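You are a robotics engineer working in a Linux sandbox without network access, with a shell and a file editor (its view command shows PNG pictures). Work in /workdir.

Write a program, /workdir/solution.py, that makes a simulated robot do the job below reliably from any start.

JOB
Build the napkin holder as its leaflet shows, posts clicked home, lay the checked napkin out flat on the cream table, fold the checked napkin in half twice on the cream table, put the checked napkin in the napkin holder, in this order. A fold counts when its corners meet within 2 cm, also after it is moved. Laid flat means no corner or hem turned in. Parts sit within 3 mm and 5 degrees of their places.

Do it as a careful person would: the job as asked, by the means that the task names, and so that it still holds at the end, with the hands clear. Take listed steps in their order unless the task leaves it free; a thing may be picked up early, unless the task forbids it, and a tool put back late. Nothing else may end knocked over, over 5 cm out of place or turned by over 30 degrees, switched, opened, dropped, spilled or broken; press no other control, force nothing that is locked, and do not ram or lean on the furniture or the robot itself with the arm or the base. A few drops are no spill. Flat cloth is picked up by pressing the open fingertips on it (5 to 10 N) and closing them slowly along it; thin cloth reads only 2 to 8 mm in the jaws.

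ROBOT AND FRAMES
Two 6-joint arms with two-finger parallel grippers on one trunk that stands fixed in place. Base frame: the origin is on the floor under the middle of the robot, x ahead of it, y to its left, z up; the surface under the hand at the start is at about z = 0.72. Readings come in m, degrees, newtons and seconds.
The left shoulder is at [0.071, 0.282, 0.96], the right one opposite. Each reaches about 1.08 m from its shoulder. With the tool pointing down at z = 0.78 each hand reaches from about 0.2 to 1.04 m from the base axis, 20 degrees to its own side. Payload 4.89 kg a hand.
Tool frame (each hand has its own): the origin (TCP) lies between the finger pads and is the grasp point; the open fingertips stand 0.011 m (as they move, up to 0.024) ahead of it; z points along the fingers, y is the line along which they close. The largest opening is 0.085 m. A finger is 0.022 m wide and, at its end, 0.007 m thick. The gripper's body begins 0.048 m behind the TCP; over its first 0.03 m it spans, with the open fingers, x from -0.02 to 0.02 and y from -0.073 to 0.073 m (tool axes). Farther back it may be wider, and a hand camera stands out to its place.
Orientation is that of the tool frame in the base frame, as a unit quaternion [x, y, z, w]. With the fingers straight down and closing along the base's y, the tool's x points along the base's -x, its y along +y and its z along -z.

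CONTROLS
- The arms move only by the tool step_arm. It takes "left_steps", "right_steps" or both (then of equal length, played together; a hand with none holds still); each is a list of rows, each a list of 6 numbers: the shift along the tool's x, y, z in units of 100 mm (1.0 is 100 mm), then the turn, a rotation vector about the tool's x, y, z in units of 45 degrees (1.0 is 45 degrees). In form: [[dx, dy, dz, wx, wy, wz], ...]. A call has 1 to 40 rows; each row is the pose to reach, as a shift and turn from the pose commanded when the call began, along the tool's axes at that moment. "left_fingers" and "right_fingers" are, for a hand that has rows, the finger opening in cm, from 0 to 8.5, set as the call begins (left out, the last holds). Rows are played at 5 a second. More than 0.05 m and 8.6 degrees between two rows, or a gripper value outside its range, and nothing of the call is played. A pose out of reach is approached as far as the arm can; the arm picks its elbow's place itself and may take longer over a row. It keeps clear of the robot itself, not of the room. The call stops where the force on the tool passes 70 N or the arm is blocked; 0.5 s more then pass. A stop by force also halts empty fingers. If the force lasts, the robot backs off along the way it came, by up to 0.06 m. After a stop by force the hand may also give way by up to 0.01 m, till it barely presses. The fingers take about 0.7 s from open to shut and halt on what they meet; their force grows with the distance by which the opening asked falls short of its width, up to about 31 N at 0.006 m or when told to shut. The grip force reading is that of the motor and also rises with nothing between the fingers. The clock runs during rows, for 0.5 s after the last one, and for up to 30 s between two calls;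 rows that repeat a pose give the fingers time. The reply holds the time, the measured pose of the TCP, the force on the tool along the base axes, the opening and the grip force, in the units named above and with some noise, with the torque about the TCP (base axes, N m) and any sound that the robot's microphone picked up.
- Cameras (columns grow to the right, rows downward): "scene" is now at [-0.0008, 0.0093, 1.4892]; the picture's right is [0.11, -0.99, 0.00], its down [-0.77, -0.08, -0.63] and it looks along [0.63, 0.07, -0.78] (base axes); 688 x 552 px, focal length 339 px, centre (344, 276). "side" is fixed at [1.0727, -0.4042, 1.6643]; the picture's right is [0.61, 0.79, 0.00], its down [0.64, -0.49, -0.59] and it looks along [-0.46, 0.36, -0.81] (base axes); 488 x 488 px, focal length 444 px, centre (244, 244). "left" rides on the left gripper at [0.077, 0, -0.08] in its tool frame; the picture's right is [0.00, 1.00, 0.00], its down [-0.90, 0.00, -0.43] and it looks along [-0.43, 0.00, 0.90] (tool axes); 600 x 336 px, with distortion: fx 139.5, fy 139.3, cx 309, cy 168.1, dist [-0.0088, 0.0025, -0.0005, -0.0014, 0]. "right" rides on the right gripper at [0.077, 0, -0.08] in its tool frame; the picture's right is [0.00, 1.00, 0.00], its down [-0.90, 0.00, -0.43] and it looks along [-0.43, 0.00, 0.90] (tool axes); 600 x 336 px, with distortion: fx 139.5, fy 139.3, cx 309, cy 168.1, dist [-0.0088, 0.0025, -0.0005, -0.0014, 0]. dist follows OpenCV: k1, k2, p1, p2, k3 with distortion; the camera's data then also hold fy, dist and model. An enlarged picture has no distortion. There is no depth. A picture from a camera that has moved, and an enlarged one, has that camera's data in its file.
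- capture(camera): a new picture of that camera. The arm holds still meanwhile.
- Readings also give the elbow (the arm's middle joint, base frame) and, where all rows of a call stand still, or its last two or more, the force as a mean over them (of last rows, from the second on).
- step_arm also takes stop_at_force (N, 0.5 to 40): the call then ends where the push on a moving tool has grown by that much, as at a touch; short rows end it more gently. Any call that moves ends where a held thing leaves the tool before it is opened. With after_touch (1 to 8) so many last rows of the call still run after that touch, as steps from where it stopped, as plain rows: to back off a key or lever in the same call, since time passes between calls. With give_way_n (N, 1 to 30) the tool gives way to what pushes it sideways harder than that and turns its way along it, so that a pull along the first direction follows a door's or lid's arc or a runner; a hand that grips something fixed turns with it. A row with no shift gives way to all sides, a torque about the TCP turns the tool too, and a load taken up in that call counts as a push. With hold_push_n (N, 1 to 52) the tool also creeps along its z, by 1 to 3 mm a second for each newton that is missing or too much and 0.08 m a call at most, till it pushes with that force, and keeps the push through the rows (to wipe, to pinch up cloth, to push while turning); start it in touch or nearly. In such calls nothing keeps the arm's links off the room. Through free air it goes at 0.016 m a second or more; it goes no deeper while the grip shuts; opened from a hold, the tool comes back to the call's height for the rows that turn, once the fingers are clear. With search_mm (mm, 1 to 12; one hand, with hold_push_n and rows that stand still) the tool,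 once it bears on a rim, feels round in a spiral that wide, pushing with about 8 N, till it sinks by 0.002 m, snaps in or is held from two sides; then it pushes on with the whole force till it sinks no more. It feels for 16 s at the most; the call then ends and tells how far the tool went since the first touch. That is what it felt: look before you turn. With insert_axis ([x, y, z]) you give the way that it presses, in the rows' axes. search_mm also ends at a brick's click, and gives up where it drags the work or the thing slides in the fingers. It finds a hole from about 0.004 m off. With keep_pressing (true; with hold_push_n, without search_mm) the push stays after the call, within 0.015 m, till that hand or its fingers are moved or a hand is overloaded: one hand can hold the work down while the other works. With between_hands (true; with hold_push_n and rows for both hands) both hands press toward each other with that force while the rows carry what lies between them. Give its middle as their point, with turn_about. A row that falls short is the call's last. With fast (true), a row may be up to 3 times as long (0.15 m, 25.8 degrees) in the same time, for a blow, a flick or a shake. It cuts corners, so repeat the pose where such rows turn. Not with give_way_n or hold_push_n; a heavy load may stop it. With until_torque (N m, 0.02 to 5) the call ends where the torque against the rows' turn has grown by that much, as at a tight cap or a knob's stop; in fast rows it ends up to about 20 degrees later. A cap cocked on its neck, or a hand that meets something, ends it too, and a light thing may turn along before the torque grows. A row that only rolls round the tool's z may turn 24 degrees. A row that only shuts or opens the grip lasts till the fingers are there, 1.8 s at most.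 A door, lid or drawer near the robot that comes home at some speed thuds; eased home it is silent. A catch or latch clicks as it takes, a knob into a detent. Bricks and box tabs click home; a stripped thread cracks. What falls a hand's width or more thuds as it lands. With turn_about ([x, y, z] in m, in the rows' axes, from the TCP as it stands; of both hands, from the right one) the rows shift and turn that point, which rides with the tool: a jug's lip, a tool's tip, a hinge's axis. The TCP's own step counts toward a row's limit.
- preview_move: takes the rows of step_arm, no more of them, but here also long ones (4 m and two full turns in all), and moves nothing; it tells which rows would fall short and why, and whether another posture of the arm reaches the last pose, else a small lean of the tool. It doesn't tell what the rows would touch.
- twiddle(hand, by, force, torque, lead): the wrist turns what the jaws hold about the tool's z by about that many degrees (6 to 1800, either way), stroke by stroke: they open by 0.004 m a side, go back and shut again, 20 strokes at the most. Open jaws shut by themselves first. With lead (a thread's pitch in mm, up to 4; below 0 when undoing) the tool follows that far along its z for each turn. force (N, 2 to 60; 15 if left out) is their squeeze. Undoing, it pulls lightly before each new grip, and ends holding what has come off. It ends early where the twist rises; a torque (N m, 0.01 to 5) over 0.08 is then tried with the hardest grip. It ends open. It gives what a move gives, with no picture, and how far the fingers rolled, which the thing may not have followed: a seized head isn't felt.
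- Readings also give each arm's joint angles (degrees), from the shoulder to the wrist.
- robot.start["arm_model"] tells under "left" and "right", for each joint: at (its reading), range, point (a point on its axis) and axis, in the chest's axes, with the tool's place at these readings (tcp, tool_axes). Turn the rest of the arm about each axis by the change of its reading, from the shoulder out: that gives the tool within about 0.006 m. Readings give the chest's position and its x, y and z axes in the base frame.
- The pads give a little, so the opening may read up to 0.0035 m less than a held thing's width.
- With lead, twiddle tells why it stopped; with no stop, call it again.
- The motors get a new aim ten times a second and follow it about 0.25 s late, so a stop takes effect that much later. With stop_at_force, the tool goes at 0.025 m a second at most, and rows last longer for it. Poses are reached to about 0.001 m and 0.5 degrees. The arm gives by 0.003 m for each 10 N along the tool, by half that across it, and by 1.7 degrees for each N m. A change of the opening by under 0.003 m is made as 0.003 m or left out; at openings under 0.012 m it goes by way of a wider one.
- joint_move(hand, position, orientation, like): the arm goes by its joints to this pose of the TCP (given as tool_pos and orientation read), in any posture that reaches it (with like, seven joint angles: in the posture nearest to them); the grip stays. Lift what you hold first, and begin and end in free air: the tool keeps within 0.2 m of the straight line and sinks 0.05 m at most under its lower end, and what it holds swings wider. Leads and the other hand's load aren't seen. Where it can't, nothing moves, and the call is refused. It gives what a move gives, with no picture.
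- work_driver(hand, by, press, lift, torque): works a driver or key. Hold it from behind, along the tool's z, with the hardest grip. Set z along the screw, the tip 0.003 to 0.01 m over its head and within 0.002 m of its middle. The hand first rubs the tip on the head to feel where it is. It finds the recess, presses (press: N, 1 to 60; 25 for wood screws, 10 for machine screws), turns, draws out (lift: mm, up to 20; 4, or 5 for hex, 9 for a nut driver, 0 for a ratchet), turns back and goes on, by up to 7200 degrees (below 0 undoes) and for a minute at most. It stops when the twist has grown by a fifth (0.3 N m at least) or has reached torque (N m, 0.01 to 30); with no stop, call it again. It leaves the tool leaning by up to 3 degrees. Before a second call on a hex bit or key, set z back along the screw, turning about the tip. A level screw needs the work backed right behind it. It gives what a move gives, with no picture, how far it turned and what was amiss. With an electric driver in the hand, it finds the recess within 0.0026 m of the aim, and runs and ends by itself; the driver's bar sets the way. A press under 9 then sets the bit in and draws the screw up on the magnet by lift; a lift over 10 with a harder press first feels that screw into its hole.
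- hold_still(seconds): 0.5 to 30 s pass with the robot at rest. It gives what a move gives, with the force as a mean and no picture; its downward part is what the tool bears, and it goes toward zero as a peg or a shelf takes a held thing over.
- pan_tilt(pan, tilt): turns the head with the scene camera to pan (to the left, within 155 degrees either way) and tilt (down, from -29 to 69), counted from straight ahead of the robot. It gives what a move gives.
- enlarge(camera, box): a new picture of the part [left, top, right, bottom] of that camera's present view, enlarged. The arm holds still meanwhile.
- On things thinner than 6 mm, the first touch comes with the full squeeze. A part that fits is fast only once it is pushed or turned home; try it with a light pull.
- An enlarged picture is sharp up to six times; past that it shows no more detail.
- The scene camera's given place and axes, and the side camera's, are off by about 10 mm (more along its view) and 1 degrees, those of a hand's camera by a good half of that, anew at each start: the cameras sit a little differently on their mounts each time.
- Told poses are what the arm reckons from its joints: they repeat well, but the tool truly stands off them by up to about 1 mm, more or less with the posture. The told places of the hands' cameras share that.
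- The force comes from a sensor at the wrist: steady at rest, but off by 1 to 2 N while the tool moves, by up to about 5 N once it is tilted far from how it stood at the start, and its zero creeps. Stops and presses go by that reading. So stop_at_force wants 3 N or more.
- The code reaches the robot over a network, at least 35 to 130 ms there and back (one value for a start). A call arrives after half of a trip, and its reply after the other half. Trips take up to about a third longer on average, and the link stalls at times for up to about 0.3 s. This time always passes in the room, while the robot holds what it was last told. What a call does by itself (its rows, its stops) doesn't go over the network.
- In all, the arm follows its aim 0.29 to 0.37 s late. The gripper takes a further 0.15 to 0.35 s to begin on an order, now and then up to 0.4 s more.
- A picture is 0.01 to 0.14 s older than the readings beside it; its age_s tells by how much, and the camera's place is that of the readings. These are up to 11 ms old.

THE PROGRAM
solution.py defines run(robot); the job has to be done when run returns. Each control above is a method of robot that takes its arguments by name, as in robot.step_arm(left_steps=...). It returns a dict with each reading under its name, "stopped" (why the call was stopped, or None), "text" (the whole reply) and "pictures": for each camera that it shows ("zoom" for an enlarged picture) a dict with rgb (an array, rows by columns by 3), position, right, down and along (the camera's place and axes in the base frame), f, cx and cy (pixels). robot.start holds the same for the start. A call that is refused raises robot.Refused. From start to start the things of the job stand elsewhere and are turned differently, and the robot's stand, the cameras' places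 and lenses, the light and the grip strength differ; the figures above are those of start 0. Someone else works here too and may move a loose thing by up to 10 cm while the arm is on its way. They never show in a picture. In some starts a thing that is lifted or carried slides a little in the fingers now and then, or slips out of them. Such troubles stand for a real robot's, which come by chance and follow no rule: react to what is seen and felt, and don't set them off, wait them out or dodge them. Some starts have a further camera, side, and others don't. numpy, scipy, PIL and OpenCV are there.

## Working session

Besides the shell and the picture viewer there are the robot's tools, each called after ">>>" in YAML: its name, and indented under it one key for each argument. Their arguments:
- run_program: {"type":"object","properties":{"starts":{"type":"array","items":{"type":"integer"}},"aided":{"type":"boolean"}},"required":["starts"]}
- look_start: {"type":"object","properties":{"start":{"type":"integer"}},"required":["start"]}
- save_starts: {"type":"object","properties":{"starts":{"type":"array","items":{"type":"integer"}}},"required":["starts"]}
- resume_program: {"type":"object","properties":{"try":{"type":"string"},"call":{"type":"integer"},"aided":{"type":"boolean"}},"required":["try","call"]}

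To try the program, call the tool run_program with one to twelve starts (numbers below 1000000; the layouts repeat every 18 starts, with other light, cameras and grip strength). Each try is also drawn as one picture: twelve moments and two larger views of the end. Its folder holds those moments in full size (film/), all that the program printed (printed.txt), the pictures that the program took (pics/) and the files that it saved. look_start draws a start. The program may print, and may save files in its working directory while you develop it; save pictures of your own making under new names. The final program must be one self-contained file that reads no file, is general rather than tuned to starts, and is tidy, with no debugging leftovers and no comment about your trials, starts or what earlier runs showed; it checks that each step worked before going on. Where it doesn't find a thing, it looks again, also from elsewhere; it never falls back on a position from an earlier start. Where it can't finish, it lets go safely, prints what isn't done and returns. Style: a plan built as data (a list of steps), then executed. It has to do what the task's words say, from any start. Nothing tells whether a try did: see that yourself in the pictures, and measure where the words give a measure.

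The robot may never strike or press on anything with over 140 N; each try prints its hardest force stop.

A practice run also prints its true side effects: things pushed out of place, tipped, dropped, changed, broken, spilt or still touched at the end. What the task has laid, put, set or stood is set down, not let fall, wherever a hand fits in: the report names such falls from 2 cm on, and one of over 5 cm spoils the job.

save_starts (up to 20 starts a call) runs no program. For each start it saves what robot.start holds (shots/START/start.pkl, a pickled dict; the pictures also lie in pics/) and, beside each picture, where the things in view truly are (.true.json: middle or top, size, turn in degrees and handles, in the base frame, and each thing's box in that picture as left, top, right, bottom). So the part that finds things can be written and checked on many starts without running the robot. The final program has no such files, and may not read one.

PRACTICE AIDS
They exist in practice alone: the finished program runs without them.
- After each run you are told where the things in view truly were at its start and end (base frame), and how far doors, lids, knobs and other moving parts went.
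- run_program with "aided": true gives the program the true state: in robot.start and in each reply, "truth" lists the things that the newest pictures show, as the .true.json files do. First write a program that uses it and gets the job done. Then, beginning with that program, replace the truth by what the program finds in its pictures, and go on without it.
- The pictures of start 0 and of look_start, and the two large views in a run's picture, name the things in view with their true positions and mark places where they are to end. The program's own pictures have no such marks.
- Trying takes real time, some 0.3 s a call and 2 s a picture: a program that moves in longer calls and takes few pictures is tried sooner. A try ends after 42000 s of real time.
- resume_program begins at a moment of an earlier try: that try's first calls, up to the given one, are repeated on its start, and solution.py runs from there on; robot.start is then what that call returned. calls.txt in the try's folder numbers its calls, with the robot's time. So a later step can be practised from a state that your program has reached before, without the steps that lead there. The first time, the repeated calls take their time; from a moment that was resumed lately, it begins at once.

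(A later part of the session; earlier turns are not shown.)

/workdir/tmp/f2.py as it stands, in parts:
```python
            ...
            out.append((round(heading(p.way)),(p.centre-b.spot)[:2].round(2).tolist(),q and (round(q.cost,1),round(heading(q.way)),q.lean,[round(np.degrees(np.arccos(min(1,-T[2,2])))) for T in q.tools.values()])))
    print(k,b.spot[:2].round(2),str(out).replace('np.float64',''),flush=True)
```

>>> run_program:
  starts: [120,121,122,123,124,125,126,127,128,129,130,131]
  aided: true

```text
start 120: the program ran to its end; ended at 1616 s after 739 calls; force stops 0; side effects: none; picture: runs/065_start120/film.png
truly, at the start (base frame, m): oak slat middle [0.612, 0.096, 0.736], turned -91.0 degrees; oak slat middle [0.576, 0.049, 0.736], turned -91.0 degrees; oak slat middle [0.854, -0.122, 0.736], turned -178.0 degrees; oak slat middle [0.864, -0.258, 0.736], turned 160.0 degrees; grooved post middle [0.593, -0.279, 0.735], turned 143.0 degrees; grooved post middle [0.72, -0.332, 0.735], turned -21.0 degrees; grooved post middle [0.604, -0.161, 0.735], turned -122.0 degrees; grooved post middle [0.696, -0.247, 0.735], turned 72.0 degrees; checked napkin middle [0.781, 0.406, 0.74], its own corners [[0.71, 0.413, 0.721], [0.793, 0.307, 0.722], [0.918, 0.425, 0.721], [0.73, 0.524, 0.721]], 25% lying open; cream table top [0.885, -0.27, 0.72], turned -90.0 degrees; napkin holder top [0.79, 0.045, 0.732], turned -90.0 degrees; napkin holder middle [0.79, 0.045, 0.73], turned -90.0 degrees
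truly, at the end (base frame, m): oak slat middle [0.656, -0.285, 0.76], turned -179.0 degrees; oak slat middle [0.661, -0.506, 0.76], turned 1.0 degrees; oak slat middle [0.549, -0.397, 0.76], turned 91.0 degrees; oak slat middle [0.768, -0.392, 0.76], turned -88.0 degrees; grooved post middle [0.766, -0.282, 0.756], turned -178.0 degrees; grooved post middle [0.546, -0.288, 0.756], turned -178.0 degrees; grooved post middle [0.771, -0.502, 0.756], turned -88.0 degrees; grooved post middle [0.551, -0.508, 0.756], turned -87.0 degrees; checked napkin middle [0.75, 0.036, 0.723], its own corners [[0.644, -0.126, 0.721], [0.906, -0.107, 0.727], [0.901, 0.206, 0.724], [0.598, 0.16, 0.725]], 89% lying open; cream table top [0.885, -0.27, 0.72], turned -90.0 degrees; napkin holder top [0.659, -0.395, 0.732], turned -89.0 degrees; napkin holder leaflet middle [1.109, -0.195, 0.853], turned -87.0 degrees; napkin holder middle [0.659, -0.395, 0.73], turned -89.0 degrees
put the napkin in the holder: once more
TIME UP

start 121: the program ran to its end; ended at 1597 s after 721 calls; force stops 0; side effects: none; picture: runs/065_start121/film.png
truly, at the start (base frame, m): oak slat middle [0.737, 0.072, 0.736], turned -90.0 degrees; oak slat middle [0.691, 0.088, 0.736], turned -86.0 degrees; oak slat middle [0.927, -0.212, 0.736], turned -176.0 degrees; oak slat middle [0.916, -0.137, 0.736], turned 167.0 degrees; grooved post middle [0.754, -0.136, 0.744], turned -85.0 degrees; grooved post middle [0.743, -0.278, 0.735], turned -118.0 degrees; grooved post middle [0.749, -0.333, 0.735], turned 36.0 degrees; grooved post middle [0.674, -0.138, 0.735], turned 145.0 degrees; checked napkin middle [0.894, 0.387, 0.741], its own corners [[0.839, 0.386, 0.723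], [0.945, 0.302, 0.722], [0.872, 0.422, 0.758], [0.827, 0.497, 0.721]], 17% lying open; cream table top [0.985, -0.27, 0.72], turned -90.0 degrees; napkin holder top [0.89, 0.045, 0.732], turned -90.0 degrees
truly, at the end (base frame, m): oak slat middle [0.762, -0.283, 0.76], turned -1.0 degrees; oak slat middle [0.758, -0.504, 0.76], turned -1.0 degrees; oak slat middle [0.87, -0.395, 0.76], turned -91.0 degrees; oak slat middle [0.649, -0.391, 0.76], turned -91.0 degrees; grooved post middle [0.872, -0.285, 0.756], turned -93.0 degrees; grooved post middle [0.648, -0.501, 0.756], turned -90.0 degrees; grooved post middle [0.652, -0.281, 0.756], turned 179.0 degrees; grooved post middle [0.868, -0.505, 0.756], turned 178.0 degrees; checked napkin middle [0.839, 0.036, 0.725], its own corners [[0.782, 0.143, 0.721], [0.668, -0.11, 0.724], [0.997, -0.108, 0.723], [0.969, 0.167, 0.721]], 74% lying open; cream table top [0.985, -0.27, 0.72], turned -90.0 degrees; napkin holder top [0.76, -0.393, 0.732], turned -91.0 degrees; napkin holder middle [0.76, -0.393, 0.73], turned -91.0 degrees; napkin holder leaflet middle [1.192, -0.222, 0.853], turned -95.0 degrees
TIME UP

start 122: the program ran to its end; ended at 1408 s after 709 calls; force stops 0; side effects: none; picture: runs/065_start122/film.png
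truly, at the start (base frame, m): oak slat middle [0.44, -0.432, 0.736], turned -89.0 degrees; oak slat middle [0.397, -0.439, 0.736], turned -95.0 degrees; oak slat middle [0.568, -0.67, 0.736], turned -180.0 degrees; oak slat middle [0.652, -0.801, 0.736], turned -26.0 degrees; grooved post middle [0.496, -0.865, 0.735], turned -134.0 degrees; grooved post middle [0.383, -0.745, 0.735], turned 87.0 degrees; grooved post middle [0.414, -0.668, 0.735], turned -66.0 degrees; grooved post middle [0.49, -0.771, 0.735], turned 56.0 degrees; checked napkin middle [0.57, -0.096, 0.745], its own corners [[0.505, -0.086, 0.723], [0.595, -0.186, 0.726], [0.684, -0.106, 0.721], [0.544, 0.03, 0.722]], 24% lying open; cream table top [0.685, -0.77, 0.72], turned -90.0 degrees; napkin holder top [0.59, -0.455, 0.732], turned -90.0 degrees
truly, at the end (base frame, m): oak slat middle [0.59, -0.23, 0.76], turned 0.0 degrees; oak slat middle [0.589, -0.45, 0.76], turned 0.0 degrees; oak slat middle [0.48, -0.341, 0.76], turned -90.0 degrees; oak slat middle [0.699, -0.341, 0.76], turned 90.0 degrees; grooved post middle [0.7, -0.23, 0.756], turned 90.0 degrees; grooved post middle [0.48, -0.45, 0.756], turned 90.0 degrees; grooved post middle [0.7, -0.45, 0.756], turned -179.0 degrees; grooved post middle [0.48, -0.23, 0.756], turned 90.0 degrees; checked napkin middle [0.593, -0.335, 0.737], its own corners [[0.525, -0.247, 0.738], [0.526, -0.255, 0.735], [0.495, -0.275, 0.742], [0.52, -0.259, 0.743]], 26% lying open; cream table top [0.685, -0.77, 0.72], turned -90.0 degrees; napkin holder top [0.59, -0.34, 0.732], turned -90.0 degrees; louvre middle [0.495, 1.008, 0.809], turned -90.0 degrees
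truly, parts that move: left front window handle turns from 0 (shut) to 90 (open) degrees: 0 at the start, 0 to 0 on the way, 0 at the end
Done.

start 123: the program ran to its end; ended at 1465 s after 719 calls; force stops 0; side effects: none; picture: runs/065_start123/film.png
truly, at the start (base frame, m): oak slat middle [0.669, -0.042, 0.736], turned -91.0 degrees; oak slat middle [0.631, -0.018, 0.736], turned -94.0 degrees; oak slat middle [0.879, -0.386, 0.736], turned 56.0 degrees; oak slat middle [0.866, -0.269, 0.736], turned 3.0 degrees; grooved post middle [0.654, -0.182, 0.735], turned 52.0 degrees; grooved post middle [0.678, -0.248, 0.735], turned -67.0 degrees; grooved post middle [0.742, -0.337, 0.735], turned 57.0 degrees; grooved post middle [0.891, -0.218, 0.735], turned -108.0 degrees; checked napkin middle [0.839, 0.286, 0.74], its own corners [[0.771, 0.317, 0.721], [0.813, 0.192, 0.723], [0.917, 0.321, 0.749], [0.857, 0.408, 0.721]], 25% lying open; cream table top [0.935, -0.37, 0.72], turned -90.0 degrees; napkin holder top [0.84, -0.055, 0.732], turned -90.0 degrees; napkin holder middle [0.84, -0.055, 0.73], turned -90.0 degrees
truly, at the end (base frame, m): oak slat middle [0.84, 0.055, 0.76], turned -180.0 degrees; oak slat middle [0.84, -0.165, 0.76], turned 0.0 degrees; oak slat middle [0.73, -0.055, 0.76], turned 90.0 degrees; oak slat middle [0.95, -0.055, 0.76], turned 90.0 degrees; grooved post middle [0.95, -0.165, 0.756], turned 179.0 degrees; grooved post middle [0.95, 0.055, 0.756], turned -179.0 degrees; grooved post middle [0.73, -0.165, 0.756], turned -180.0 degrees; grooved post middle [0.73, 0.055, 0.756], turned -179.0 degrees; checked napkin middle [0.758, 0.336, 0.731], its own corners [[0.757, 0.435, 0.732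], [0.749, 0.147, 0.725], [0.754, 0.352, 0.726], [0.728, 0.518, 0.721]], 40% lying open; cream table top [0.935, -0.37, 0.72], turned -90.0 degrees; napkin holder top [0.84, -0.055, 0.732], turned -90.0 degrees; napkin holder middle [0.84, -0.055, 0.73], turned -90.0 degrees
TIME UP

start 124: the program ran to its end; ended at 1555 s after 769 calls; force stops 0; side effects: none; picture: runs/065_start124/film.png
truly, at the start (base frame, m): oak slat middle [0.374, 0.002, 0.736], turned -88.0 degrees; oak slat middle [0.326, -0.004, 0.736], turned -81.0 degrees; oak slat middle [0.554, -0.183, 0.736], turned 1.0 degrees; oak slat middle [0.588, -0.219, 0.736], turned -2.0 degrees; grooved post middle [0.526, -0.322, 0.735], turned 172.0 degrees; grooved post middle [0.519, -0.401, 0.735], turned -72.0 degrees; grooved post middle [0.34, -0.163, 0.735], turned -143.0 degrees; grooved post middle [0.412, -0.275, 0.735], turned -113.0 degrees; checked napkin middle [0.569, 0.338, 0.741], its own corners [[0.517, 0.345, 0.734], [0.577, 0.25, 0.722], [0.649, 0.351, 0.721], [0.518, 0.461, 0.721]], 20% lying open; cream table top [0.635, -0.32, 0.72], turned -90.0 degrees; napkin holder top [0.54, -0.005, 0.732], turned -90.0 degrees; napkin holder leaflet middle [0.821, -0.305, 0.853], turned -93.0 degrees; napkin holder middle [0.54, -0.005, 0.73], turned -90.0 degrees
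truly, at the end (base frame, m): oak slat middle [0.513, -0.14, 0.76], turned 179.0 degrees; oak slat middle [0.511, -0.361, 0.76], turned 0.0 degrees; oak slat middle [0.403, -0.249, 0.76], turned -90.0 degrees; oak slat middle [0.622, -0.25, 0.76], turned 90.0 degrees; grooved post middle [0.623, -0.141, 0.756], turned 179.0 degrees; grooved post middle [0.622, -0.361, 0.756], turned 90.0 degrees; grooved post middle [0.402, -0.359, 0.756], turned -1.0 degrees; grooved post middle [0.403, -0.139, 0.756], turned -92.0 degrees; checked napkin middle [0.641, 0.129, 0.723], its own corners [[0.429, 0.028, 0.721], [0.753, 0.022, 0.721], [0.775, 0.328, 0.727], [0.71, 0.02, 0.729]], 52% lying open; cream table top [0.635, -0.32, 0.72], turned -90.0 degrees; napkin holder top [0.513, -0.25, 0.732], turned -90.0 degrees; napkin holder leaflet middle [0.821, -0.305, 0.853], turned -93.0 degrees; napkin holder middle [0.513, -0.25, 0.73], turned -90.0 degrees; left front window handle middle [1.029, 0.092, 1.277], turned to 0.0 degrees (shut 0.0, open 90.0)
truly, parts that move: left front window handle turns from 0 (shut) to 90 (open) degrees: 0 at the start, 0 to 0 on the way, 0 at the end
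click the far right post home: the fingers did not shut on the part
click the far right post home: the part has slipped in or out of the fingers
put the napkin in the holder: once more
TIME UP

start 125: the program ran to its end; ended at 1489 s after 717 calls; force stops 0; side effects: none; picture: runs/065_start125/film.png
truly, at the start (base frame, m): oak slat middle [0.572, 0.032, 0.736], turned -93.0 degrees; oak slat middle [0.522, 0.031, 0.736], turned -88.0 degrees; oak slat middle [0.754, -0.173, 0.736], turned 4.0 degrees; oak slat middle [0.737, -0.322, 0.736], turned 163.0 degrees; grooved post middle [0.778, -0.244, 0.735], turned 4.0 degrees; grooved post middle [0.54, -0.166, 0.735], turned 39.0 degrees; grooved post middle [0.649, -0.24, 0.744], turned -77.0 degrees; grooved post middle [0.541, -0.312, 0.735], turned -130.0 degrees; checked napkin middle [0.707, 0.383, 0.74], its own corners [[0.657, 0.366, 0.732], [0.755, 0.291, 0.722], [0.669, 0.362, 0.759], [0.631, 0.48, 0.721]], 17% lying open; cream table top [0.835, -0.32, 0.72], turned -90.0 degrees; napkin holder top [0.74, -0.005, 0.732], turned -90.0 degrees; napkin holder middle [0.74, -0.005, 0.73], turned -90.0 degrees; napkin holder leaflet middle [0.999, -0.226, 0.853], turned -87.0 degrees
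truly, at the end (base frame, m): oak slat middle [0.74, 0.105, 0.76], turned 0.0 degrees; oak slat middle [0.739, -0.115, 0.76], turned 0.0 degrees; oak slat middle [0.629, -0.004, 0.76], turned -90.0 degrees; oak slat middle [0.85, -0.005, 0.76], turned -90.0 degrees; grooved post middle [0.849, -0.115, 0.756], turned 177.0 degrees; grooved post middle [0.629, -0.115, 0.756], turned 180.0 degrees; grooved post middle [0.85, 0.105, 0.756], turned 180.0 degrees; grooved post middle [0.63, 0.105, 0.756], turned 179.0 degrees; checked napkin middle [0.765, 0.363, 0.726], its own corners [[0.887, 0.201, 0.743], [0.658, 0.341, 0.724], [0.777, 0.602, 0.722], [0.681, 0.313, 0.736]], 42% lying open; cream table top [0.835, -0.32, 0.72], turned -90.0 degrees; napkin holder top [0.74, -0.005, 0.732], turned -90.0 degrees; shutter rail middle [0.775, 0.81, 0.816], turned -90.0 degrees; locking peg middle [0.678, 0.81, 0.751], turned -90.0 degrees; napkin holder middle [0.74, -0.005, 0.73], turned -90.0 degrees; shutter rail middle [0.775, 0.89, 0.816], turned -90.0 degrees; brass hinge middle [0.622, 0.81, 0.769], turned -90.0 degrees
click the near left post home: the fingers did not shut on the part
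TIME UP

start 126: the program ran to its end; ended at 1509 s after 714 calls; force stops 0; side effects: none; picture: runs/065_start126/film.png
truly, at the start (base frame, m): oak slat middle [0.523, 0.045, 0.736], turned -90.0 degrees; oak slat middle [0.489, 0.169, 0.736], turned 90.0 degrees; oak slat middle [0.637, -0.116, 0.736], turned 5.0 degrees; oak slat middle [0.701, -0.163, 0.736], turned 0.0 degrees; grooved post middle [0.59, -0.237, 0.735], turned -113.0 degrees; grooved post middle [0.461, -0.015, 0.735], turned 156.0 degrees; grooved post middle [0.803, -0.245, 0.735], turned -52.0 degrees; grooved post middle [0.522, -0.323, 0.735], turned 99.0 degrees; checked napkin middle [0.646, 0.419, 0.742], its own corners [[0.589, 0.449, 0.721], [0.632, 0.322, 0.725], [0.679, 0.314, 0.747], [0.668, 0.551, 0.721]], 24% lying open; cream table top [0.785, -0.27, 0.72], turned -90.0 degrees; napkin holder top [0.671, 0.046, 0.732], turned 89.0 degrees; napkin holder leaflet middle [0.974, -0.224, 0.853], turned -97.0 degrees; napkin holder middle [0.671, 0.046, 0.73], turned 89.0 degrees
truly, at the end (base frame, m): oak slat middle [0.645, -0.27, 0.76], turned 178.0 degrees; oak slat middle [0.637, -0.49, 0.76], turned 178.0 degrees; oak slat middle [0.531, -0.376, 0.76], turned -92.0 degrees; oak slat middle [0.751, -0.383, 0.76], turned 88.0 degrees; grooved post middle [0.528, -0.486, 0.756], turned -1.0 degrees; grooved post middle [0.755, -0.274, 0.756], turned -92.0 degrees; grooved post middle [0.747, -0.494, 0.756], turned -92.0 degrees; grooved post middle [0.535, -0.266, 0.756], turned 178.0 degrees; checked napkin middle [0.637, -0.357, 0.739], its own corners [[0.557, -0.426, 0.733], [0.569, -0.448, 0.743], [0.539, -0.329, 0.775], [0.537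, -0.358, 0.742]], 28% lying open; cream table top [0.785, -0.27, 0.72], turned -90.0 degrees; napkin holder top [0.641, -0.38, 0.732], turned 88.0 degrees; napkin holder middle [0.641, -0.38, 0.73], turned 88.0 degrees; child t-shirt middle [0.707, -0.7, 0.742], its own corners (two of the hem, then the upper outer ends) [[0.657, -0.723, 0.723], [0.711, -0.694, 0.722], [0.739, -0.762, 0.721], [0.663, -0.585, 0.722]], the middle of its top edge [0.752, -0.665, 0.722], 22% lying open; napkin holder leaflet middle [0.974, -0.224, 0.853], turned -97.0 degrees; brass hinge middle [0.572, 0.86, 0.769], turned -90.0 degrees; brass hinge middle [0.572, 0.94, 0.769], turned -90.0 degrees
put the napkin in the holder: the napkin does not lie neatly in the holder
TIME UP

start 127: the program ran to its end; ended at 1653 s after 746 calls; force stops 0; side effects: none; picture: runs/065_start127/film.png
truly, at the start (base frame, m): oak slat middle [0.624, 0.128, 0.736], turned -92.0 degrees; oak slat middle [0.575, 0.074, 0.736], turned 81.0 degrees; oak slat middle [0.854, -0.114, 0.736], turned -4.0 degrees; oak slat middle [0.815, -0.181, 0.736], turned 6.0 degrees; grooved post middle [0.653, -0.322, 0.735], turned -180.0 degrees; grooved post middle [0.756, -0.276, 0.735], turned 151.0 degrees; grooved post middle [0.658, -0.221, 0.735], turned -149.0 degrees; grooved post middle [0.637, -0.134, 0.735], turned 92.0 degrees; checked napkin middle [0.812, 0.461, 0.741], its own corners [[0.74, 0.455, 0.721], [0.833, 0.373, 0.721], [0.902, 0.505, 0.745], [0.774, 0.589, 0.722]], 23% lying open; cream table top [0.885, -0.27, 0.72], turned -90.0 degrees; napkin holder top [0.79, 0.045, 0.732], turned -90.0 degrees; napkin holder middle [0.79, 0.045, 0.73], turned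 -90.0 degrees
truly, at the end (base frame, m): oak slat middle [0.659, -0.283, 0.76], turned 180.0 degrees; oak slat middle [0.658, -0.504, 0.76], turned 180.0 degrees; oak slat middle [0.548, -0.393, 0.76], turned -90.0 degrees; oak slat middle [0.769, -0.394, 0.76], turned -90.0 degrees; grooved post middle [0.768, -0.504, 0.756], turned -90.0 degrees; grooved post middle [0.548, -0.503, 0.756], turned -180.0 degrees; grooved post middle [0.769, -0.284, 0.756], turned 179.0 degrees; grooved post middle [0.549, -0.283, 0.756], turned 179.0 degrees; checked napkin middle [0.694, 0.016, 0.724], its own corners [[0.536, -0.143, 0.732], [0.843, -0.117, 0.724], [0.829, 0.215, 0.726], [0.57, 0.042, 0.721]], 74% lying open; cream table top [0.885, -0.27, 0.72], turned -90.0 degrees; napkin holder top [0.659, -0.394, 0.732], turned -90.0 degrees; napkin holder middle [0.659, -0.394, 0.73], turned -90.0 degrees
slide the far slat in: the part does not go in
put the napkin in the holder: once more
TIME UP

start 128: the program ran to its end; ended at 1576 s after 708 calls; force stops 0; side effects: none; picture: runs/065_start128/film.png
truly, at the start (base frame, m): oak slat middle [0.673, 0.055, 0.736], turned -97.0 degrees; oak slat middle [0.618, -0.005, 0.736], turned -94.0 degrees; oak slat middle [0.863, -0.12, 0.736], turned 0.0 degrees; oak slat middle [0.962, -0.248, 0.736], turned 127.0 degrees; grooved post middle [0.741, -0.319, 0.735], turned 112.0 degrees; grooved post middle [0.656, -0.28, 0.735], turned -30.0 degrees; grooved post middle [0.768, -0.171, 0.735], turned 94.0 degrees; grooved post middle [0.853, -0.263, 0.735], turned 158.0 degrees; checked napkin middle [0.893, 0.466, 0.739], its own corners [[0.841, 0.461, 0.738], [0.896, 0.364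, 0.723], [0.904, 0.504, 0.756], [0.843, 0.587, 0.721]], 22% lying open; cream table top [0.935, -0.27, 0.72], turned -90.0 degrees; napkin holder top [0.84, 0.045, 0.732], turned -90.0 degrees
truly, at the end (base frame, m): oak slat middle [0.7, -0.283, 0.76], turned 0.0 degrees; oak slat middle [0.702, -0.504, 0.76], turned 0.0 degrees; oak slat middle [0.591, -0.394, 0.76], turned -90.0 degrees; oak slat middle [0.811, -0.393, 0.76], turned -90.0 degrees; grooved post middle [0.591, -0.504, 0.756], turned 90.0 degrees; grooved post middle [0.59, -0.284, 0.756], turned -179.0 degrees; grooved post middle [0.81, -0.283, 0.756], turned 179.0 degrees; grooved post middle [0.811, -0.503, 0.756], turned -180.0 degrees; checked napkin middle [0.816, 0.006, 0.724], its own corners [[0.627, -0.121, 0.732], [0.922, -0.145, 0.721], [0.936, 0.162, 0.722], [0.711, 0.169, 0.721]], 82% lying open; cream table top [0.935, -0.27, 0.72], turned -90.0 degrees; napkin holder top [0.701, -0.393, 0.732], turned -90.0 degrees; napkin holder middle [0.701, -0.393, 0.73], turned -90.0 degrees; napkin holder leaflet middle [1.15, -0.268, 0.853], turned -88.0 degrees
put the napkin in the holder: once more
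TIME UP

start 129: the program ran to its end; ended at 1619 s after 755 calls; force stops 0; side effects: none; picture: runs/065_start129/film.png
truly, at the start (base frame, m): oak slat middle [0.52, 0.038, 0.736], turned -88.0 degrees; oak slat middle [0.467, -0.04, 0.736], turned -101.0 degrees; oak slat middle [0.723, -0.295, 0.736], turned -153.0 degrees; oak slat middle [0.69, -0.176, 0.736], turned -1.0 degrees; grooved post middle [0.613, -0.126, 0.735], turned -56.0 degrees; grooved post middle [0.585, -0.239, 0.735], turned 72.0 degrees; grooved post middle [0.498, -0.293, 0.735], turned -146.0 degrees; grooved post middle [0.499, -0.213, 0.735], turned 42.0 degrees; checked napkin middle [0.726, 0.487, 0.744], its own corners [[0.68, 0.533, 0.721], [0.73, 0.402, 0.727], [0.808, 0.537, 0.731], [0.717, 0.624, 0.721]], 21% lying open; cream table top [0.785, -0.27, 0.72], turned -90.0 degrees; napkin holder top [0.69, 0.045, 0.732], turned -90.0 degrees; napkin holder middle [0.69, 0.045, 0.73], turned -90.0 degrees
truly, at the end (base frame, m): oak slat middle [0.657, -0.254, 0.76], turned -179.0 degrees; oak slat middle [0.66, -0.475, 0.76], turned 1.0 degrees; oak slat middle [0.769, -0.363, 0.76], turned -89.0 degrees; oak slat middle [0.549, -0.366, 0.76], turned -89.0 degrees; grooved post middle [0.551, -0.476, 0.756], turned 1.0 degrees; grooved post middle [0.547, -0.256, 0.756], turned -179.0 degrees; grooved post middle [0.771, -0.473, 0.756], turned -179.0 degrees; grooved post middle [0.767, -0.253, 0.756], turned -179.0 degrees; checked napkin middle [0.627, 0.174, 0.73], its own corners [[0.654, 0.335, 0.721], [0.658, 0.074, 0.728], [0.671, 0.053, 0.721], [0.632, 0.35, 0.726]], 34% lying open; cream table top [0.785, -0.27, 0.72], turned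 -90.0 degrees; napkin holder top [0.659, -0.365, 0.732], turned -89.0 degrees
click the far right post home: the right hand did not get there: None
click the far right post home: the right hand did not get there: None
click the near right post home: the fingers did not shut on the part
slide the far slat in: the part has slipped in or out of the fingers
put the napkin in the holder: once more
TIME UP

start 130: the program ran to its end; ended at 1439 s after 752 calls; force stops 0; side effects: none; picture: runs/065_start130/film.png
truly, at the start (base frame, m): oak slat middle [0.427, -0.317, 0.736], turned -87.0 degrees; oak slat middle [0.388, -0.315, 0.736], turned -93.0 degrees; oak slat middle [0.605, -0.526, 0.736], turned 5.0 degrees; oak slat middle [0.613, -0.565, 0.736], turned 0.0 degrees; grooved post middle [0.5, -0.647, 0.735], turned 38.0 degrees; grooved post middle [0.418, -0.613, 0.735], turned -121.0 degrees; grooved post middle [0.614, -0.704, 0.735], turned 95.0 degrees; grooved post middle [0.608, -0.634, 0.735], turned 73.0 degrees; checked napkin middle [0.578, 0.047, 0.739], its own corners [[0.524, 0.048, 0.728], [0.571, -0.053, 0.723], [0.582, 0.127, 0.744], [0.543, 0.164, 0.721]], 19% lying open; cream table top [0.685, -0.67, 0.72], turned -90.0 degrees; napkin holder top [0.59, -0.355, 0.732], turned -90.0 degrees; napkin holder middle [0.59, -0.355, 0.73], turned -90.0 degrees
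truly, at the end (base frame, m): oak slat middle [0.583, -0.15, 0.76], turned 0.0 degrees; oak slat middle [0.584, -0.371, 0.76], turned 0.0 degrees; oak slat middle [0.473, -0.261, 0.76], turned 90.0 degrees; oak slat middle [0.693, -0.261, 0.76], turned 90.0 degrees; grooved post middle [0.473, -0.151, 0.756], turned 0.0 degrees; grooved post middle [0.473, -0.371, 0.756], turned -89.0 degrees; grooved post middle [0.693, -0.15, 0.756], turned -180.0 degrees; grooved post middle [0.693, -0.37, 0.756], turned -90.0 degrees; checked napkin middle [0.574, -0.252, 0.735], its own corners [[0.486, -0.18, 0.734], [0.488, -0.171, 0.734], [0.503, -0.163, 0.733], [0.506, -0.177, 0.742]], 27% lying open; cream table top [0.685, -0.67, 0.72], turned -90.0 degrees; napkin holder top [0.583, -0.261, 0.732], turned -90.0 degrees; brass hinge middle [0.472, 0.54, 0.769], turned -90.0 degrees; locking peg middle [0.528, 0.54, 0.751], turned -90.0 degrees; brass hinge middle [0.472, 0.46, 0.769], turned -90.0 degrees; shutter rail middle [0.625, 0.54, 0.816], turned -90.0 degrees
truly, parts that move: left front window handle turns from 0 (shut) to 90 (open) degrees: 0 at the start, 0 to 0 on the way, 0 at the end
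click the far left post home: the part is no longer where it was
slide the right slat in: the part is no longer where it was
put the napkin in the holder: once more
Done.

start 131: the program ran to its end; ended at 1505 s after 738 calls; force stops 0; side effects: none; picture: runs/065_start131/film.png
truly, at the start (base frame, m): oak slat middle [0.565, 0.049, 0.736], turned 100.0 degrees; oak slat middle [0.513, 0.091, 0.736], turned 92.0 degrees; oak slat middle [0.76, -0.168, 0.736], turned -1.0 degrees; oak slat middle [0.741, -0.333, 0.736], turned 24.0 degrees; grooved post middle [0.692, -0.234, 0.735], turned -124.0 degrees; grooved post middle [0.82, -0.245, 0.735], turned -137.0 degrees; grooved post middle [0.587, -0.37, 0.735], turned 37.0 degrees; grooved post middle [0.621, -0.243, 0.735], turned 160.0 degrees; checked napkin middle [0.696, 0.369, 0.741], its own corners [[0.641, 0.382, 0.738], [0.722, 0.276, 0.722], [0.649, 0.332, 0.761], [0.615, 0.483, 0.721]], 19% lying open; cream table top [0.835, -0.32, 0.72], turned -90.0 degrees; napkin holder top [0.74, -0.005, 0.732], turned -90.0 degrees; napkin holder middle [0.74, -0.005, 0.73], turned -90.0 degrees; napkin holder leaflet middle [1.038, -0.296, 0.853], turned -85.0 degrees
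truly, at the end (base frame, m): oak slat middle [0.606, -0.291, 0.76], turned 179.0 degrees; oak slat middle [0.603, -0.512, 0.76], turned 179.0 degrees; oak slat middle [0.495, -0.4, 0.76], turned -91.0 degrees; oak slat middle [0.715, -0.402, 0.76], turned 89.0 degrees; grooved post middle [0.714, -0.513, 0.756], turned -90.0 degrees; grooved post middle [0.494, -0.51, 0.756], turned 0.0 degrees; grooved post middle [0.496, -0.29, 0.756], turned -90.0 degrees; grooved post middle [0.716, -0.293, 0.756], turned 179.0 degrees; checked napkin middle [0.689, 0.017, 0.726], its own corners [[0.754, 0.115, 0.722], [0.477, 0.082, 0.731], [0.738, 0.155, 0.726], [0.79, -0.113, 0.721]], 43% lying open; cream table top [0.835, -0.32, 0.72], turned -90.0 degrees; napkin holder top [0.605, -0.402, 0.732], turned -91.0 degrees; napkin holder middle [0.605, -0.402, 0.73], turned -91.0 degrees; napkin holder leaflet middle [1.038, -0.296, 0.853], turned -85.0 degrees
click the near right post home: the fingers did not shut on the part
put the napkin in the holder: once more
TIME UP
```

```bash
cd /workdir; for d in runs/065_start*; do echo "== $d"; awk '/STEP fold the napkin in half [0-9]/{p=1} /STEP slide the holder|STEP lay/{p=0} p' $d/log.txt | grep -E ">> (STEP|cloth|variant fold2|pinch|plan |centred|even|TROUBLE|FINISHED|span|fold )" | sed 's/   >> //; s/np.float64//g' | cut -c1-150; done
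```

```text
== runs/065_start120
STEP fold the napkin in half 1684
fold [('l', [0.923, 0.074], -1, 8), ('r', [0.652, 0.069], -1, 8)]
plan 1.03 spin -1 way 90
centred left 0.00205161968210981 -0.41
centred right 0.0026870320143594557 -0.41
pinch [(0.002, 22.4), (0.002, 23.6)]
even [[5.2, -1.1], [7.5, -1.2]] across [-0.01 -1.  ]
span 0.27 0.282
cloth 78 #485 a=0.494 box=0.340x0.167 open=0.48 top=0.741  d=[14, 326, 3, 330, 330, 326] z=[1, 14, 4, 1]
STEP fold the napkin in half again 1921
variant fold2 0.008
fold [('l', [0.715, 0.077], -88, 8), ('r', [0.719, -0.046], 92, 0)]
plan 0.99 spin -2 way 0
centred left 0.002443621600087098 -0.54
centred right 0.0009727449320388214 -0.54
pinch [(0.0024, 35.2), (0.0028, 26.5)]
even [[4.3, 1.1], [7.1, -2.0]] across [1.   0.04]
span 0.119 0.121
cloth 79 #513 a=0.253 box=0.172x0.172 open=0.25 top=0.756  d=[25, 21, 27, 7, 27, 27] z=[3, 19, 1, 4]
STEP put the napkin in the holder 2191
plan fetch ((1.64), array([-0.11,  0.17,  0.  ]))
cloth 84 #551 a=0.253 box=0.173x0.173 open=0.25 top=0.756  d=[25, 21, 27, 7, 27, 27] z=[3, 19, 1, 4]
fold [('l', [0.798, 0.102], -94, 15), ('r', [0.789, -0.021], 86, 3)]
plan 1.2 spin 6 way 1
pinch [(0.0028, 22.8), (0.0028, 24.2)]
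cloth 85 #576 a=0.253 box=0.174x0.168 open=0.26 top=0.758  d=[24, 18, 19, 1, 19, 24] z=[17, 31, 13, 16]
FINISHED 2548
TROUBLE once more
== runs/065_start121
== runs/065_start122
STEP fold the napkin in half 3035
fold [('l', [0.517, -0.035], 1, 0), ('r', [0.788, -0.031], 1, 0)]
plan 0.63 spin -1 way -90
centred left 0.001251415367709951 -0.37
centred right 0.0055502002325158025 -0.37
pinch [(0.0023, 28.2), (0.0023, 24.1)]
even [[5.9, -0.7], [-3.1, -1.5]] across [ 0.02 -1.  ]
span 0.273 0.282
cloth 81 #630 a=0.495 box=0.344x0.166 open=0.48 top=0.739  d=[329, 10, 335, 3, 332, 332] z=[1, 1, 7, 1]
STEP fold the napkin in half again 3225
variant fold2 0.02
fold [('l', [0.626, 0.04], -93, 0), ('r', [0.62, -0.085], 87, 8)]
plan 0.8 spin 3 way 0
centred left -0.0052084020567249225 0.47
centred right -0.0036783940444218267 0.47
pinch [(0.0023, 34.0), (0.0068, 24.1)]
even [[-0.9, 8.5], [4.3, 13.0]] across [ 1.   -0.05]
span 0.121 0.123
cloth 82 #660 a=0.261 box=0.190x0.172 open=0.26 top=0.756  d=[13, 38, 30, 19, 47, 14] z=[6, 1, 8, 5]
STEP put the napkin in the holder 3444
plan fetch ((1.63), array([0.  , 0.12, 0.  ]))
cloth 85 #679 a=0.261 box=0.191x0.171 open=0.26 top=0.756  d=[13, 38, 30, 19, 47, 14] z=[6, 1, 8, 5]
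fold [('l', [0.674, 0.018], -86, 15), ('r', [0.683, -0.105], 94, 3)]
plan 1.38 spin -4 way 0
pinch [(0.0081, 9.6), (0.0032, 33.9)]
cloth 86 #707 a=0.263 box=0.190x0.171 open=0.26 top=0.757  d=[9, 38, 30, 14, 41, 11] z=[18, 15, 22, 23]
FINISHED 3813
STEP take the hands away 3813
== runs/065_start123
== runs/065_start124
STEP fold the napkin in half 1789
fold [('l', [0.761, 0.171], 5, 0), ('r', [0.491, 0.15], 5, 0)]
plan 0.66 spin -4 way 90
centred left 0.0026563822664963884 -0.4
centred right -0.0004588831641301866 -0.4
pinch [(0.0023, 31.3), (0.0023, 30.6)]
even [[3.5, -2.0], [4.5, 0.4]] across [ 0.09 -1.  ]
span 0.272 0.281
cloth 99 #565 a=0.480 box=0.338x0.160 open=0.47 top=0.733  d=[334, 1, 329, 5, 334, 329] z=[2, 1, 2, 3]
STEP fold the napkin in half again 1965
variant fold2 0.02
fold [('l', [0.645, 0.224], -90, 0), ('r', [0.645, 0.102], 90, 15)]
plan 0.81 spin 0 way 0
centred left -0.0016797598345508077 0.39
centred right -0.0041513203388888475 0.39
pinch [(0.0032, 30.9), (0.0027, 28.1)]
even [[1.4, 6.2], [-0.7, 4.4]] across [1. 0.]
span 0.115 0.118
cloth 100 #595 a=0.256 box=0.181x0.174 open=0.25 top=0.749  d=[21, 2, 8, 28, 23, 9] z=[1, 2, 3, 1]
STEP put the napkin in the holder 2218
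plan fetch ((1.02), array([0., 0., 0.]))
cloth 102 #601 a=0.256 box=0.181x0.174 open=0.25 top=0.749  d=[21, 2, 8, 28, 23, 9] z=[1, 2, 3, 1]
fold [('l', [0.719, 0.236], -96, 3), ('r', [0.706, 0.113], 84, 15)]
plan 1.04 spin 6 way 0
pinch [(0.0032, 30.5), (0.0027, 21.4)]
cloth 103 #626 a=0.251 box=0.179x0.165 open=0.24 top=0.763  d=[21, 4, 6, 20, 25, 4] z=[13, 15, 16, 13]
FINISHED 2545
TROUBLE once more
== runs/065_start125
== runs/065_start126
STEP fold the napkin in half 2867
fold [('l', [0.79, 0.036], -1, 0), ('r', [0.519, 0.041], -1, 0)]
plan 0.63 spin 1 way 90
centred left 0.0018513531579880211 -0.44
centred right 0.0018100135048012892 -0.44
pinch [(0.002, 22.8), (0.002, 21.1)]
even [[4.7, -2.9], [4.6, -1.5]] across [0.02 1.  ]
span 0.273 0.281
cloth 81 #619 a=0.515 box=0.338x0.168 open=0.5 top=0.732  d=[331, 12, 329, 9, 334, 326] z=[8, 12, 1, 1]
STEP fold the napkin in half again 3110
variant fold2 0.02
fold [('l', [0.642, 0.106], -90, 0), ('r', [0.641, -0.02], 90, 8)]
plan 0.7 spin 0 way 0
centred left -0.0026290343860463144 0.48
centred right -0.0006634217343154315 0.48
pinch [(0.0029, 22.9), (0.0023, 22.9)]
even [[-2.0, 16.3], [0.2, 7.4]] across [ 1. -0.]
span 0.121 0.123
cloth 82 #650 a=0.286 box=0.188x0.176 open=0.28 top=0.742  d=[20, 31, 25, 14, 29, 21] z=[1, 19, 1, 7]
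STEP put the napkin in the holder 3318
plan fetch ((1.34), array([0.  , 0.17, 0.  ]))
cloth 85 #671 a=0.286 box=0.188x0.178 open=0.28 top=0.742  d=[20, 31, 25, 14, 29, 21] z=[1, 19, 1, 7]
fold [('l', [0.694, 0.097], -89, 15), ('r', [0.696, -0.026], 91, 3)]
plan 1.04 spin -3 way -2
pinch [(0.004, 22.1), (0.0104, 22.9)]
cloth 86 #695 a=0.281 box=0.199x0.185 open=0.27 top=0.775  d=[28, 127, 44, 70, 106, 96] z=[13, 23, 55, 22]
TROUBLE the napkin does not lie neatly in the holder
== runs/065_start127
STEP fold the napkin in half 1612
fold [('l', [0.889, -0.009], 13, 8), ('r', [0.618, -0.076], 13, 0)]
plan 1.19 spin 16 way 120
centred left -0.0009585683619787361 0.31
centred right -0.001668872793930785 0.31
pinch [(0.0019, 25.9), (0.0023, 29.9)]
even [[-1.8, 4.7], [-0.2, 7.2]] across [ 0.23 -0.97]
span 0.282 0.293
cloth 83 #500 a=0.494 box=0.341x0.168 open=0.49 top=0.742  d=[332, 9, 337, 3, 333, 335] z=[1, 1, 1, 1]
STEP fold the napkin in half again 1846
variant fold2 0.02
plan turn -30 -30 [0.7302 0.0312]
cloth 84 #512 a=0.490 box=0.338x0.167 open=0.48 top=0.741  d=[328, 9, 334, 4, 330, 332] z=[1, 2, 1, 1]
variant fold2 0.02
fold [('l', [0.728, 0.083], -83, 0), ('r', [0.742, -0.033], 97, 15)]
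plan 1.24 spin -7 way 0
centred left 0.003557730779151469 -0.33
centred right -0.0006127064116634181 -0.33
pinch [(0.0027, 15.1), (0.0027, 33.8)]
even [[6.7, 0.6], [4.5, 2.1]] across [0.99 0.12]
span 0.111 0.112
cloth 85 #542 a=0.258 box=0.174x0.167 open=0.25 top=0.739  d=[7, 12, 6, 7, 6, 11] z=[4, 1, 2, 3]
STEP put the napkin in the holder 2285
plan fetch ((1.61), array([-0.11,  0.17,  0.  ]))
cloth 90 #580 a=0.257 box=0.174x0.168 open=0.25 top=0.739  d=[7, 12, 6, 7, 6, 11] z=[4, 1, 2, 3]
fold [('l', [0.804, 0.088], -92, 15), ('r', [0.799, -0.035], 88, 3)]
plan 1.15 spin 2 way 0
pinch [(0.0023, 23.9), (0.003, 14.7)]
cloth 91 #605 a=0.257 box=0.176x0.171 open=0.26 top=0.751  d=[23, 3, 1, 25, 26, 3] z=[13, 13, 14, 15]
FINISHED 2700
TROUBLE once more
== runs/065_start128
STEP fold the napkin in half 1620
fold [('l', [0.793, 0.165], -82, 0), ('r', [0.823, -0.104], -82, 0)]
plan 1.72 spin -6 way 0
centred left 0.003830125784071284 -0.54
centred right 0.006488476874912279 -0.54
pinch [(0.002, 27.5), (0.0024, 17.0)]
even [[4.9, -1.6], [5.8, -0.2]] across [0.99 0.13]
span 0.271 0.281
cloth 79 #496 a=0.501 box=0.342x0.169 open=0.5 top=0.742  d=[9, 332, 11, 327, 337, 322] z=[9, 1, 10, 15]
STEP fold the napkin in half again 1852
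variant fold2 0.02
plan turn -89 -89 [0.7633 0.0319]
cloth 80 #508 a=0.496 box=0.343x0.166 open=0.48 top=0.741  d=[10, 332, 10, 328, 337, 323] z=[10, 1, 10, 15]
variant fold2 0.008
fold [('l', [0.754, 0.088], -90, 15), ('r', [0.754, -0.037], 90, 0)]
plan 1.23 spin 0 way 0
centred left 0.002708595090673872 -0.54
centred right 0.009021475175667882 -0.54
pinch [(0.0104, 27.1), (0.0024, 27.7)]
even [[9.4, 5.1], [7.9, 4.0]] across [1. 0.]
span 0.116 0.121
cloth 81 #539 a=0.257 box=0.172x0.171 open=0.26 top=0.747  d=[8, 17, 24, 16, 23, 11] z=[16, 9, 1, 3]
STEP put the napkin in the holder 2331
plan fetch ((1.52), array([0.  , 0.22, 0.  ]))
cloth 84 #560 a=0.256 box=0.172x0.171 open=0.26 top=0.747  d=[8, 17, 24, 16, 23, 11] z=[16, 9, 1, 3]
fold [('l', [0.826, 0.158], -85, 15), ('r', [0.835, 0.043], 94, 9)]
plan 1.59 spin -5 way 0
pinch [(0.0028, 28.0), (0.008, 20.5)]
cloth 85 #588 a=0.274 box=0.185x0.180 open=0.27 top=0.753  d=[13, 30, 17, 31, 41, 18] z=[23, 19, 27, 14]
FINISHED 2757
TROUBLE once more
== runs/065_start129
STEP fold the napkin in half 1522
fold [('l', [0.509, 0.068], 2, 0), ('r', [0.78, 0.077], 2, 0)]
plan 0.64 spin -2 way 90
centred left 0.0011725741873180695 -0.33
centred right 0.003992900680956579 -0.33
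pinch [(0.0024, 18.5), (0.0024, 24.8)]
even [[6.1, 1.9], [8.5, -1.2]] across [ 0.03 -1.  ]
span 0.271 0.284
cloth 92 #501 a=0.495 box=0.342x0.164 open=0.49 top=0.741  d=[323, 25, 333, 14, 341, 315] z=[1, 1, 1, 1]
STEP fold the napkin in half again 1695
variant fold2 0.02
fold [('l', [0.629, 0.109], -89, 0), ('r', [0.631, -0.013], 91, 15)]
plan 0.96 spin -1 way 0
centred left -0.0037326831510888308 0.47
centred right -0.005211226975946272 0.47
pinch [(0.0035, 25.4), (0.0032, 25.3)]
even [[-1.1, 7.4], [-3.7, 8.2]] across [1.   0.02]
span 0.114 0.118
cloth 93 #531 a=0.258 box=0.172x0.169 open=0.25 top=0.747  d=[19, 25, 8, 7, 6, 19] z=[2, 3, 2, 2]
STEP put the napkin in the holder 1944
plan fetch ((1.36), array([0.  , 0.17, 0.  ]))
cloth 96 #552 a=0.257 box=0.172x0.169 open=0.25 top=0.747  d=[19, 25, 8, 7, 6, 19] z=[2, 3, 2, 2]
fold [('l', [0.698, 0.118], -91, 15), ('r', [0.696, -0.005], 89, 3)]
plan 1.06 spin 2 way 1
pinch [(0.0028, 25.2), (0.0032, 16.9)]
cloth 97 #576 a=0.261 box=0.176x0.171 open=0.26 top=0.754  d=[31, 28, 17, 3, 20, 30] z=[18, 15, 13, 18]
FINISHED 2323
TROUBLE once more
== runs/065_start130
STEP fold the napkin in half 1153
fold [('l', [0.763, 0.087], 12, 0), ('r', [0.498, 0.033], 12, 0)]
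plan 0.74 spin -12 way -90
centred left 0.0004710255271679893 0.51
centred right -0.00340050100340501 0.51
pinch [(0.0021, 17.6), (0.0023, 19.9)]
even [[-0.8, 4.0], [-1.3, 7.7]] across [ 0.22 -0.98]
span 0.272 0.282
cloth 81 #417 a=0.507 box=0.345x0.169 open=0.49 top=0.74  d=[334, 8, 329, 18, 335, 328] z=[1, 1, 2, 5]
STEP fold the napkin in half again 1366
variant fold2 0.008
fold [('l', [0.636, 0.119], -91, 8), ('r', [0.633, -0.009], 89, 0)]
plan 0.65 spin 1 way 0
centred left -0.001564249705191611 -0.36
centred right 0.0034806002082523714 -0.36
pinch [(0.0028, 20.5), (0.0039, 29.7)]
even [[2.7, -0.3], [5.9, 1.0]] across [ 1.   -0.02]
span 0.124 0.126
cloth 82 #445 a=0.266 box=0.185x0.171 open=0.26 top=0.745  d=[27, 8, 14, 23, 31, 6] z=[1, 2, 1, 4]
STEP put the napkin in the holder 1576
plan fetch ((1.29), array([0.  , 0.12, 0.  ]))
cloth 85 #466 a=0.265 box=0.185x0.171 open=0.26 top=0.745  d=[27, 8, 14, 23, 31, 6] z=[1, 2, 1, 4]
fold [('l', [0.701, 0.108], -87, 15), ('r', [0.706, -0.015], 92, 3)]
plan 1.02 spin -3 way 0
pinch [(0.0028, 29.7), (0.0032, 29.6)]
cloth 86 #494 a=0.256 box=0.173x0.173 open=0.27 top=0.76  d=[15, 6, 27, 36, 13, 30] z=[17, 17, 13, 16]
FINISHED 2049
TROUBLE once more
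STEP fold the napkin in half 3007
fold [('l', [0.823, 0.076], 4, 0), ('r', [0.553, 0.052], 4, 0)]
plan 0.7 spin -5 way -90
centred left -0.001642647094608433 0.46
centred right -0.0019765618368268816 0.46
pinch [(0.0021, 29.3), (0.0023, 20.4)]
even [[-1.0, 2.6], [-0.9, 4.9]] across [ 0.08 -1.  ]
span 0.27 0.279
cloth 94 #670 a=0.509 box=0.340x0.170 open=0.47 top=0.739  d=[333, 3, 330, 6, 331, 332] z=[1, 7, 7, 7]
STEP fold the napkin in half again 3167
variant fold2 0.02
fold [('l', [0.637, 0.13], -91, 0), ('r', [0.634, 0.002], 89, 8)]
plan 0.66 spin 1 way 0
centred left -0.00034287094018809996 -0.37
centred right 0.0018834455515005647 -0.37
pinch [(0.0028, 29.5), (0.0023, 29.9)]
even [[3.4, -1.4], [4.0, 0.4]] across [ 1.   -0.02]
span 0.122 0.123
cloth 95 #701 a=0.263 box=0.173x0.171 open=0.25 top=0.747  d=[2, 21, 13, 14, 20, 15] z=[1, 1, 1, 10]
STEP put the napkin in the holder 3355
plan fetch ((1.3), array([0.  , 0.12, 0.  ]))
cloth 98 #722 a=0.265 box=0.174x0.171 open=0.25 top=0.747  d=[2, 21, 13, 14, 20, 15] z=[1, 1, 1, 10]
fold [('l', [0.708, 0.099], -92, 15), ('r', [0.702, -0.024], 87, 3)]
plan 1.03 spin 3 way 0
pinch [(0.0023, 30.1), (0.0028, 29.9)]
cloth 99 #750 a=0.254 box=0.181x0.170 open=0.27 top=0.757  d=[9, 17, 17, 22, 24, 21] z=[14, 14, 13, 22]
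FINISHED 3758
STEP take the hands away 3758
== runs/065_start131
STEP fold the napkin in half 1764
fold [('l', [0.823, 0.086], 6, 0), ('r', [0.553, 0.06], 7, 0)]
plan 0.67 spin -6 way 90
centred left -0.00299297324352121 0.4
centred right -0.0031833998637007485 0.4
pinch [(0.0024, 24.5), (0.0024, 22.3)]
even [[-1.1, 4.3], [-0.5, 7.7]] across [ 0.11 -0.99]
span 0.272 0.281
cloth 79 #504 a=0.479 box=0.343x0.156 open=0.47 top=0.738  d=[326, 6, 331, 10, 325, 332] z=[3, 4, 1, 7]
STEP fold the napkin in half again 1949
variant fold2 0.008
fold [('l', [0.696, 0.073], -89, 0), ('r', [0.697, -0.048], 91, 15)]
plan 1.12 spin -1 way 0
centred left 0.0012184441335630926 -0.46
centred right 0.002992756432033223 -0.46
pinch [(0.0036, 22.9), (0.0032, 22.5)]
even [[5.6, 1.5], [5.2, -0.9]] across [1.   0.01]
span 0.113 0.116
cloth 80 #532 a=0.241 box=0.174x0.158 open=0.24 top=0.741  d=[9, 7, 13, 10, 5, 18] z=[5, 1, 1, 10]
STEP put the napkin in the holder 2232
plan fetch ((1.51), array([-0.11,  0.17,  0.  ]))
cloth 85 #570 a=0.241 box=0.174x0.156 open=0.24 top=0.741  d=[9, 7, 13, 10, 5, 18] z=[5, 1, 1, 10]
fold [('l', [0.762, 0.077], -90, 15), ('r', [0.762, -0.046], 90, 3)]
plan 1.02 spin -1 way -1
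pinch [(0.0108, 27.7), (0.0028, 27.8)]
cloth 86 #595 a=0.237 box=0.170x0.161 open=0.25 top=0.752  d=[19, 2, 16, 23, 19, 18] z=[14, 13, 14, 24]
FINISHED 2548
TROUBLE once more
```

```bash
cd /workdir; cat tmp/ft.py; python3 tmp/ft.py 'half again' 065
```

```text
"one line per fold / stow attempt"
import sys,re,glob
for run in sys.argv[2:]:
  for d in sorted(glob.glob(f'runs/{run}_*')):
    on=False; last=''; cur=None
    def short(l):
        m=re.search(r'box=(\S+).* top=(\S+).* d=(\[.*\]) z=(\[.*\])',l)
        if not m: return re.search(r'box=(\S+)',l)[1]
        dd=[v for v in eval(m[3]) if v<150]
        return f"{m[1].replace('0.','')} {dd if len(dd)<6 else max(dd)} z{max(eval(m[4]))}"
    for l in open(d+'/log.txt'):
        if l.startswith('#'): continue
        l=l[6:].strip()
        if l.startswith('STEP'):
            if cur and cur['p']: print(d[5:].replace('_start',' '),cur['b'],cur['v'],cur['p'],cur['e'],'-> X')
            on=re.search(sys.argv[1],l); cur=dict(b=last,v='',p='',e='',h='') if on else None
        if l.startswith('cloth'):
            last=short(l)
            if cur and cur['p']: print(d[5:].replace('_start',' '),cur['b'],cur['v'],cur['p'],cur['e'],cur['h'],'->',last); cur=None
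            elif cur: cur['b']=last
        if cur:
            if l.startswith('variant'): cur['v']+=' '.join(l.split()[2:])+' '
            if l.startswith('pinch'): cur['p']=' '.join(f'{1000*a:.1f}/{b:.0f}' for a,b in eval(l[6:]))
            if l.startswith('even'): cur['e']=str([[None if x is None else round(x) for x in r] for r in eval(l[5:l.index(']]')+2])]).replace(' ','')
            if l.startswith('hang o'): cur['h']='hz'+str([c[2] for c in eval(l[l.index('[['):l.index(']]')+2])]).replace(' ','')
065 120 340x167 [14, 3] z14 0.008  2.4/35 2.8/26 [[4,1],[7,-2]] hz[29,44,42,30] -> 172x172 27 z19
065 122 344x166 [10, 3] z7 0.02  2.3/34 6.8/24 [[-1,8],[4,13]] hz[46,42,17,39] -> 190x172 47 z8
065 124 338x160 [1, 5] z3 0.02  3.2/31 2.7/28 [[1,6],[-1,4]] hz[20,41,43,41] -> 181x174 28 z3
065 126 338x168 [12, 9] z12 0.02  2.9/23 2.3/23 [[-2,16],[0,7]] hz[38,42,14,39] -> 188x176 31 z19
065 127 338x167 [9, 4] z2 0.02 0.02  2.7/15 2.7/34 [[7,1],[4,2]] hz[48,42,36,40] -> 174x167 12 z4
065 128 343x166 [10, 10] z15 0.02 0.008  10.4/27 2.4/28 [[9,5],[8,4]] hz[42,39,26,48] -> 172x171 24 z16
065 129 342x164 [25, 14] z1 0.02  3.5/25 3.2/25 [[-1,7],[-4,8]] hz[37,55,42,41] -> 172x169 25 z3
065 130 345x169 [8, 18] z5 0.008  2.8/20 3.9/30 [[3,0],[6,1]] hz[25,40,44,43] -> 185x171 31 z4
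065 130 340x170 [3, 6] z7 0.02  2.8/30 2.3/30 [[3,-1],[4,0]] hz[29,26,42,41] -> 173x171 21 z10
065 131 343x156 [6, 10] z7 0.008  3.6/23 3.2/22 [[6,2],[5,-1]] hz[48,44,39,41] -> 174x158 18 z10
```

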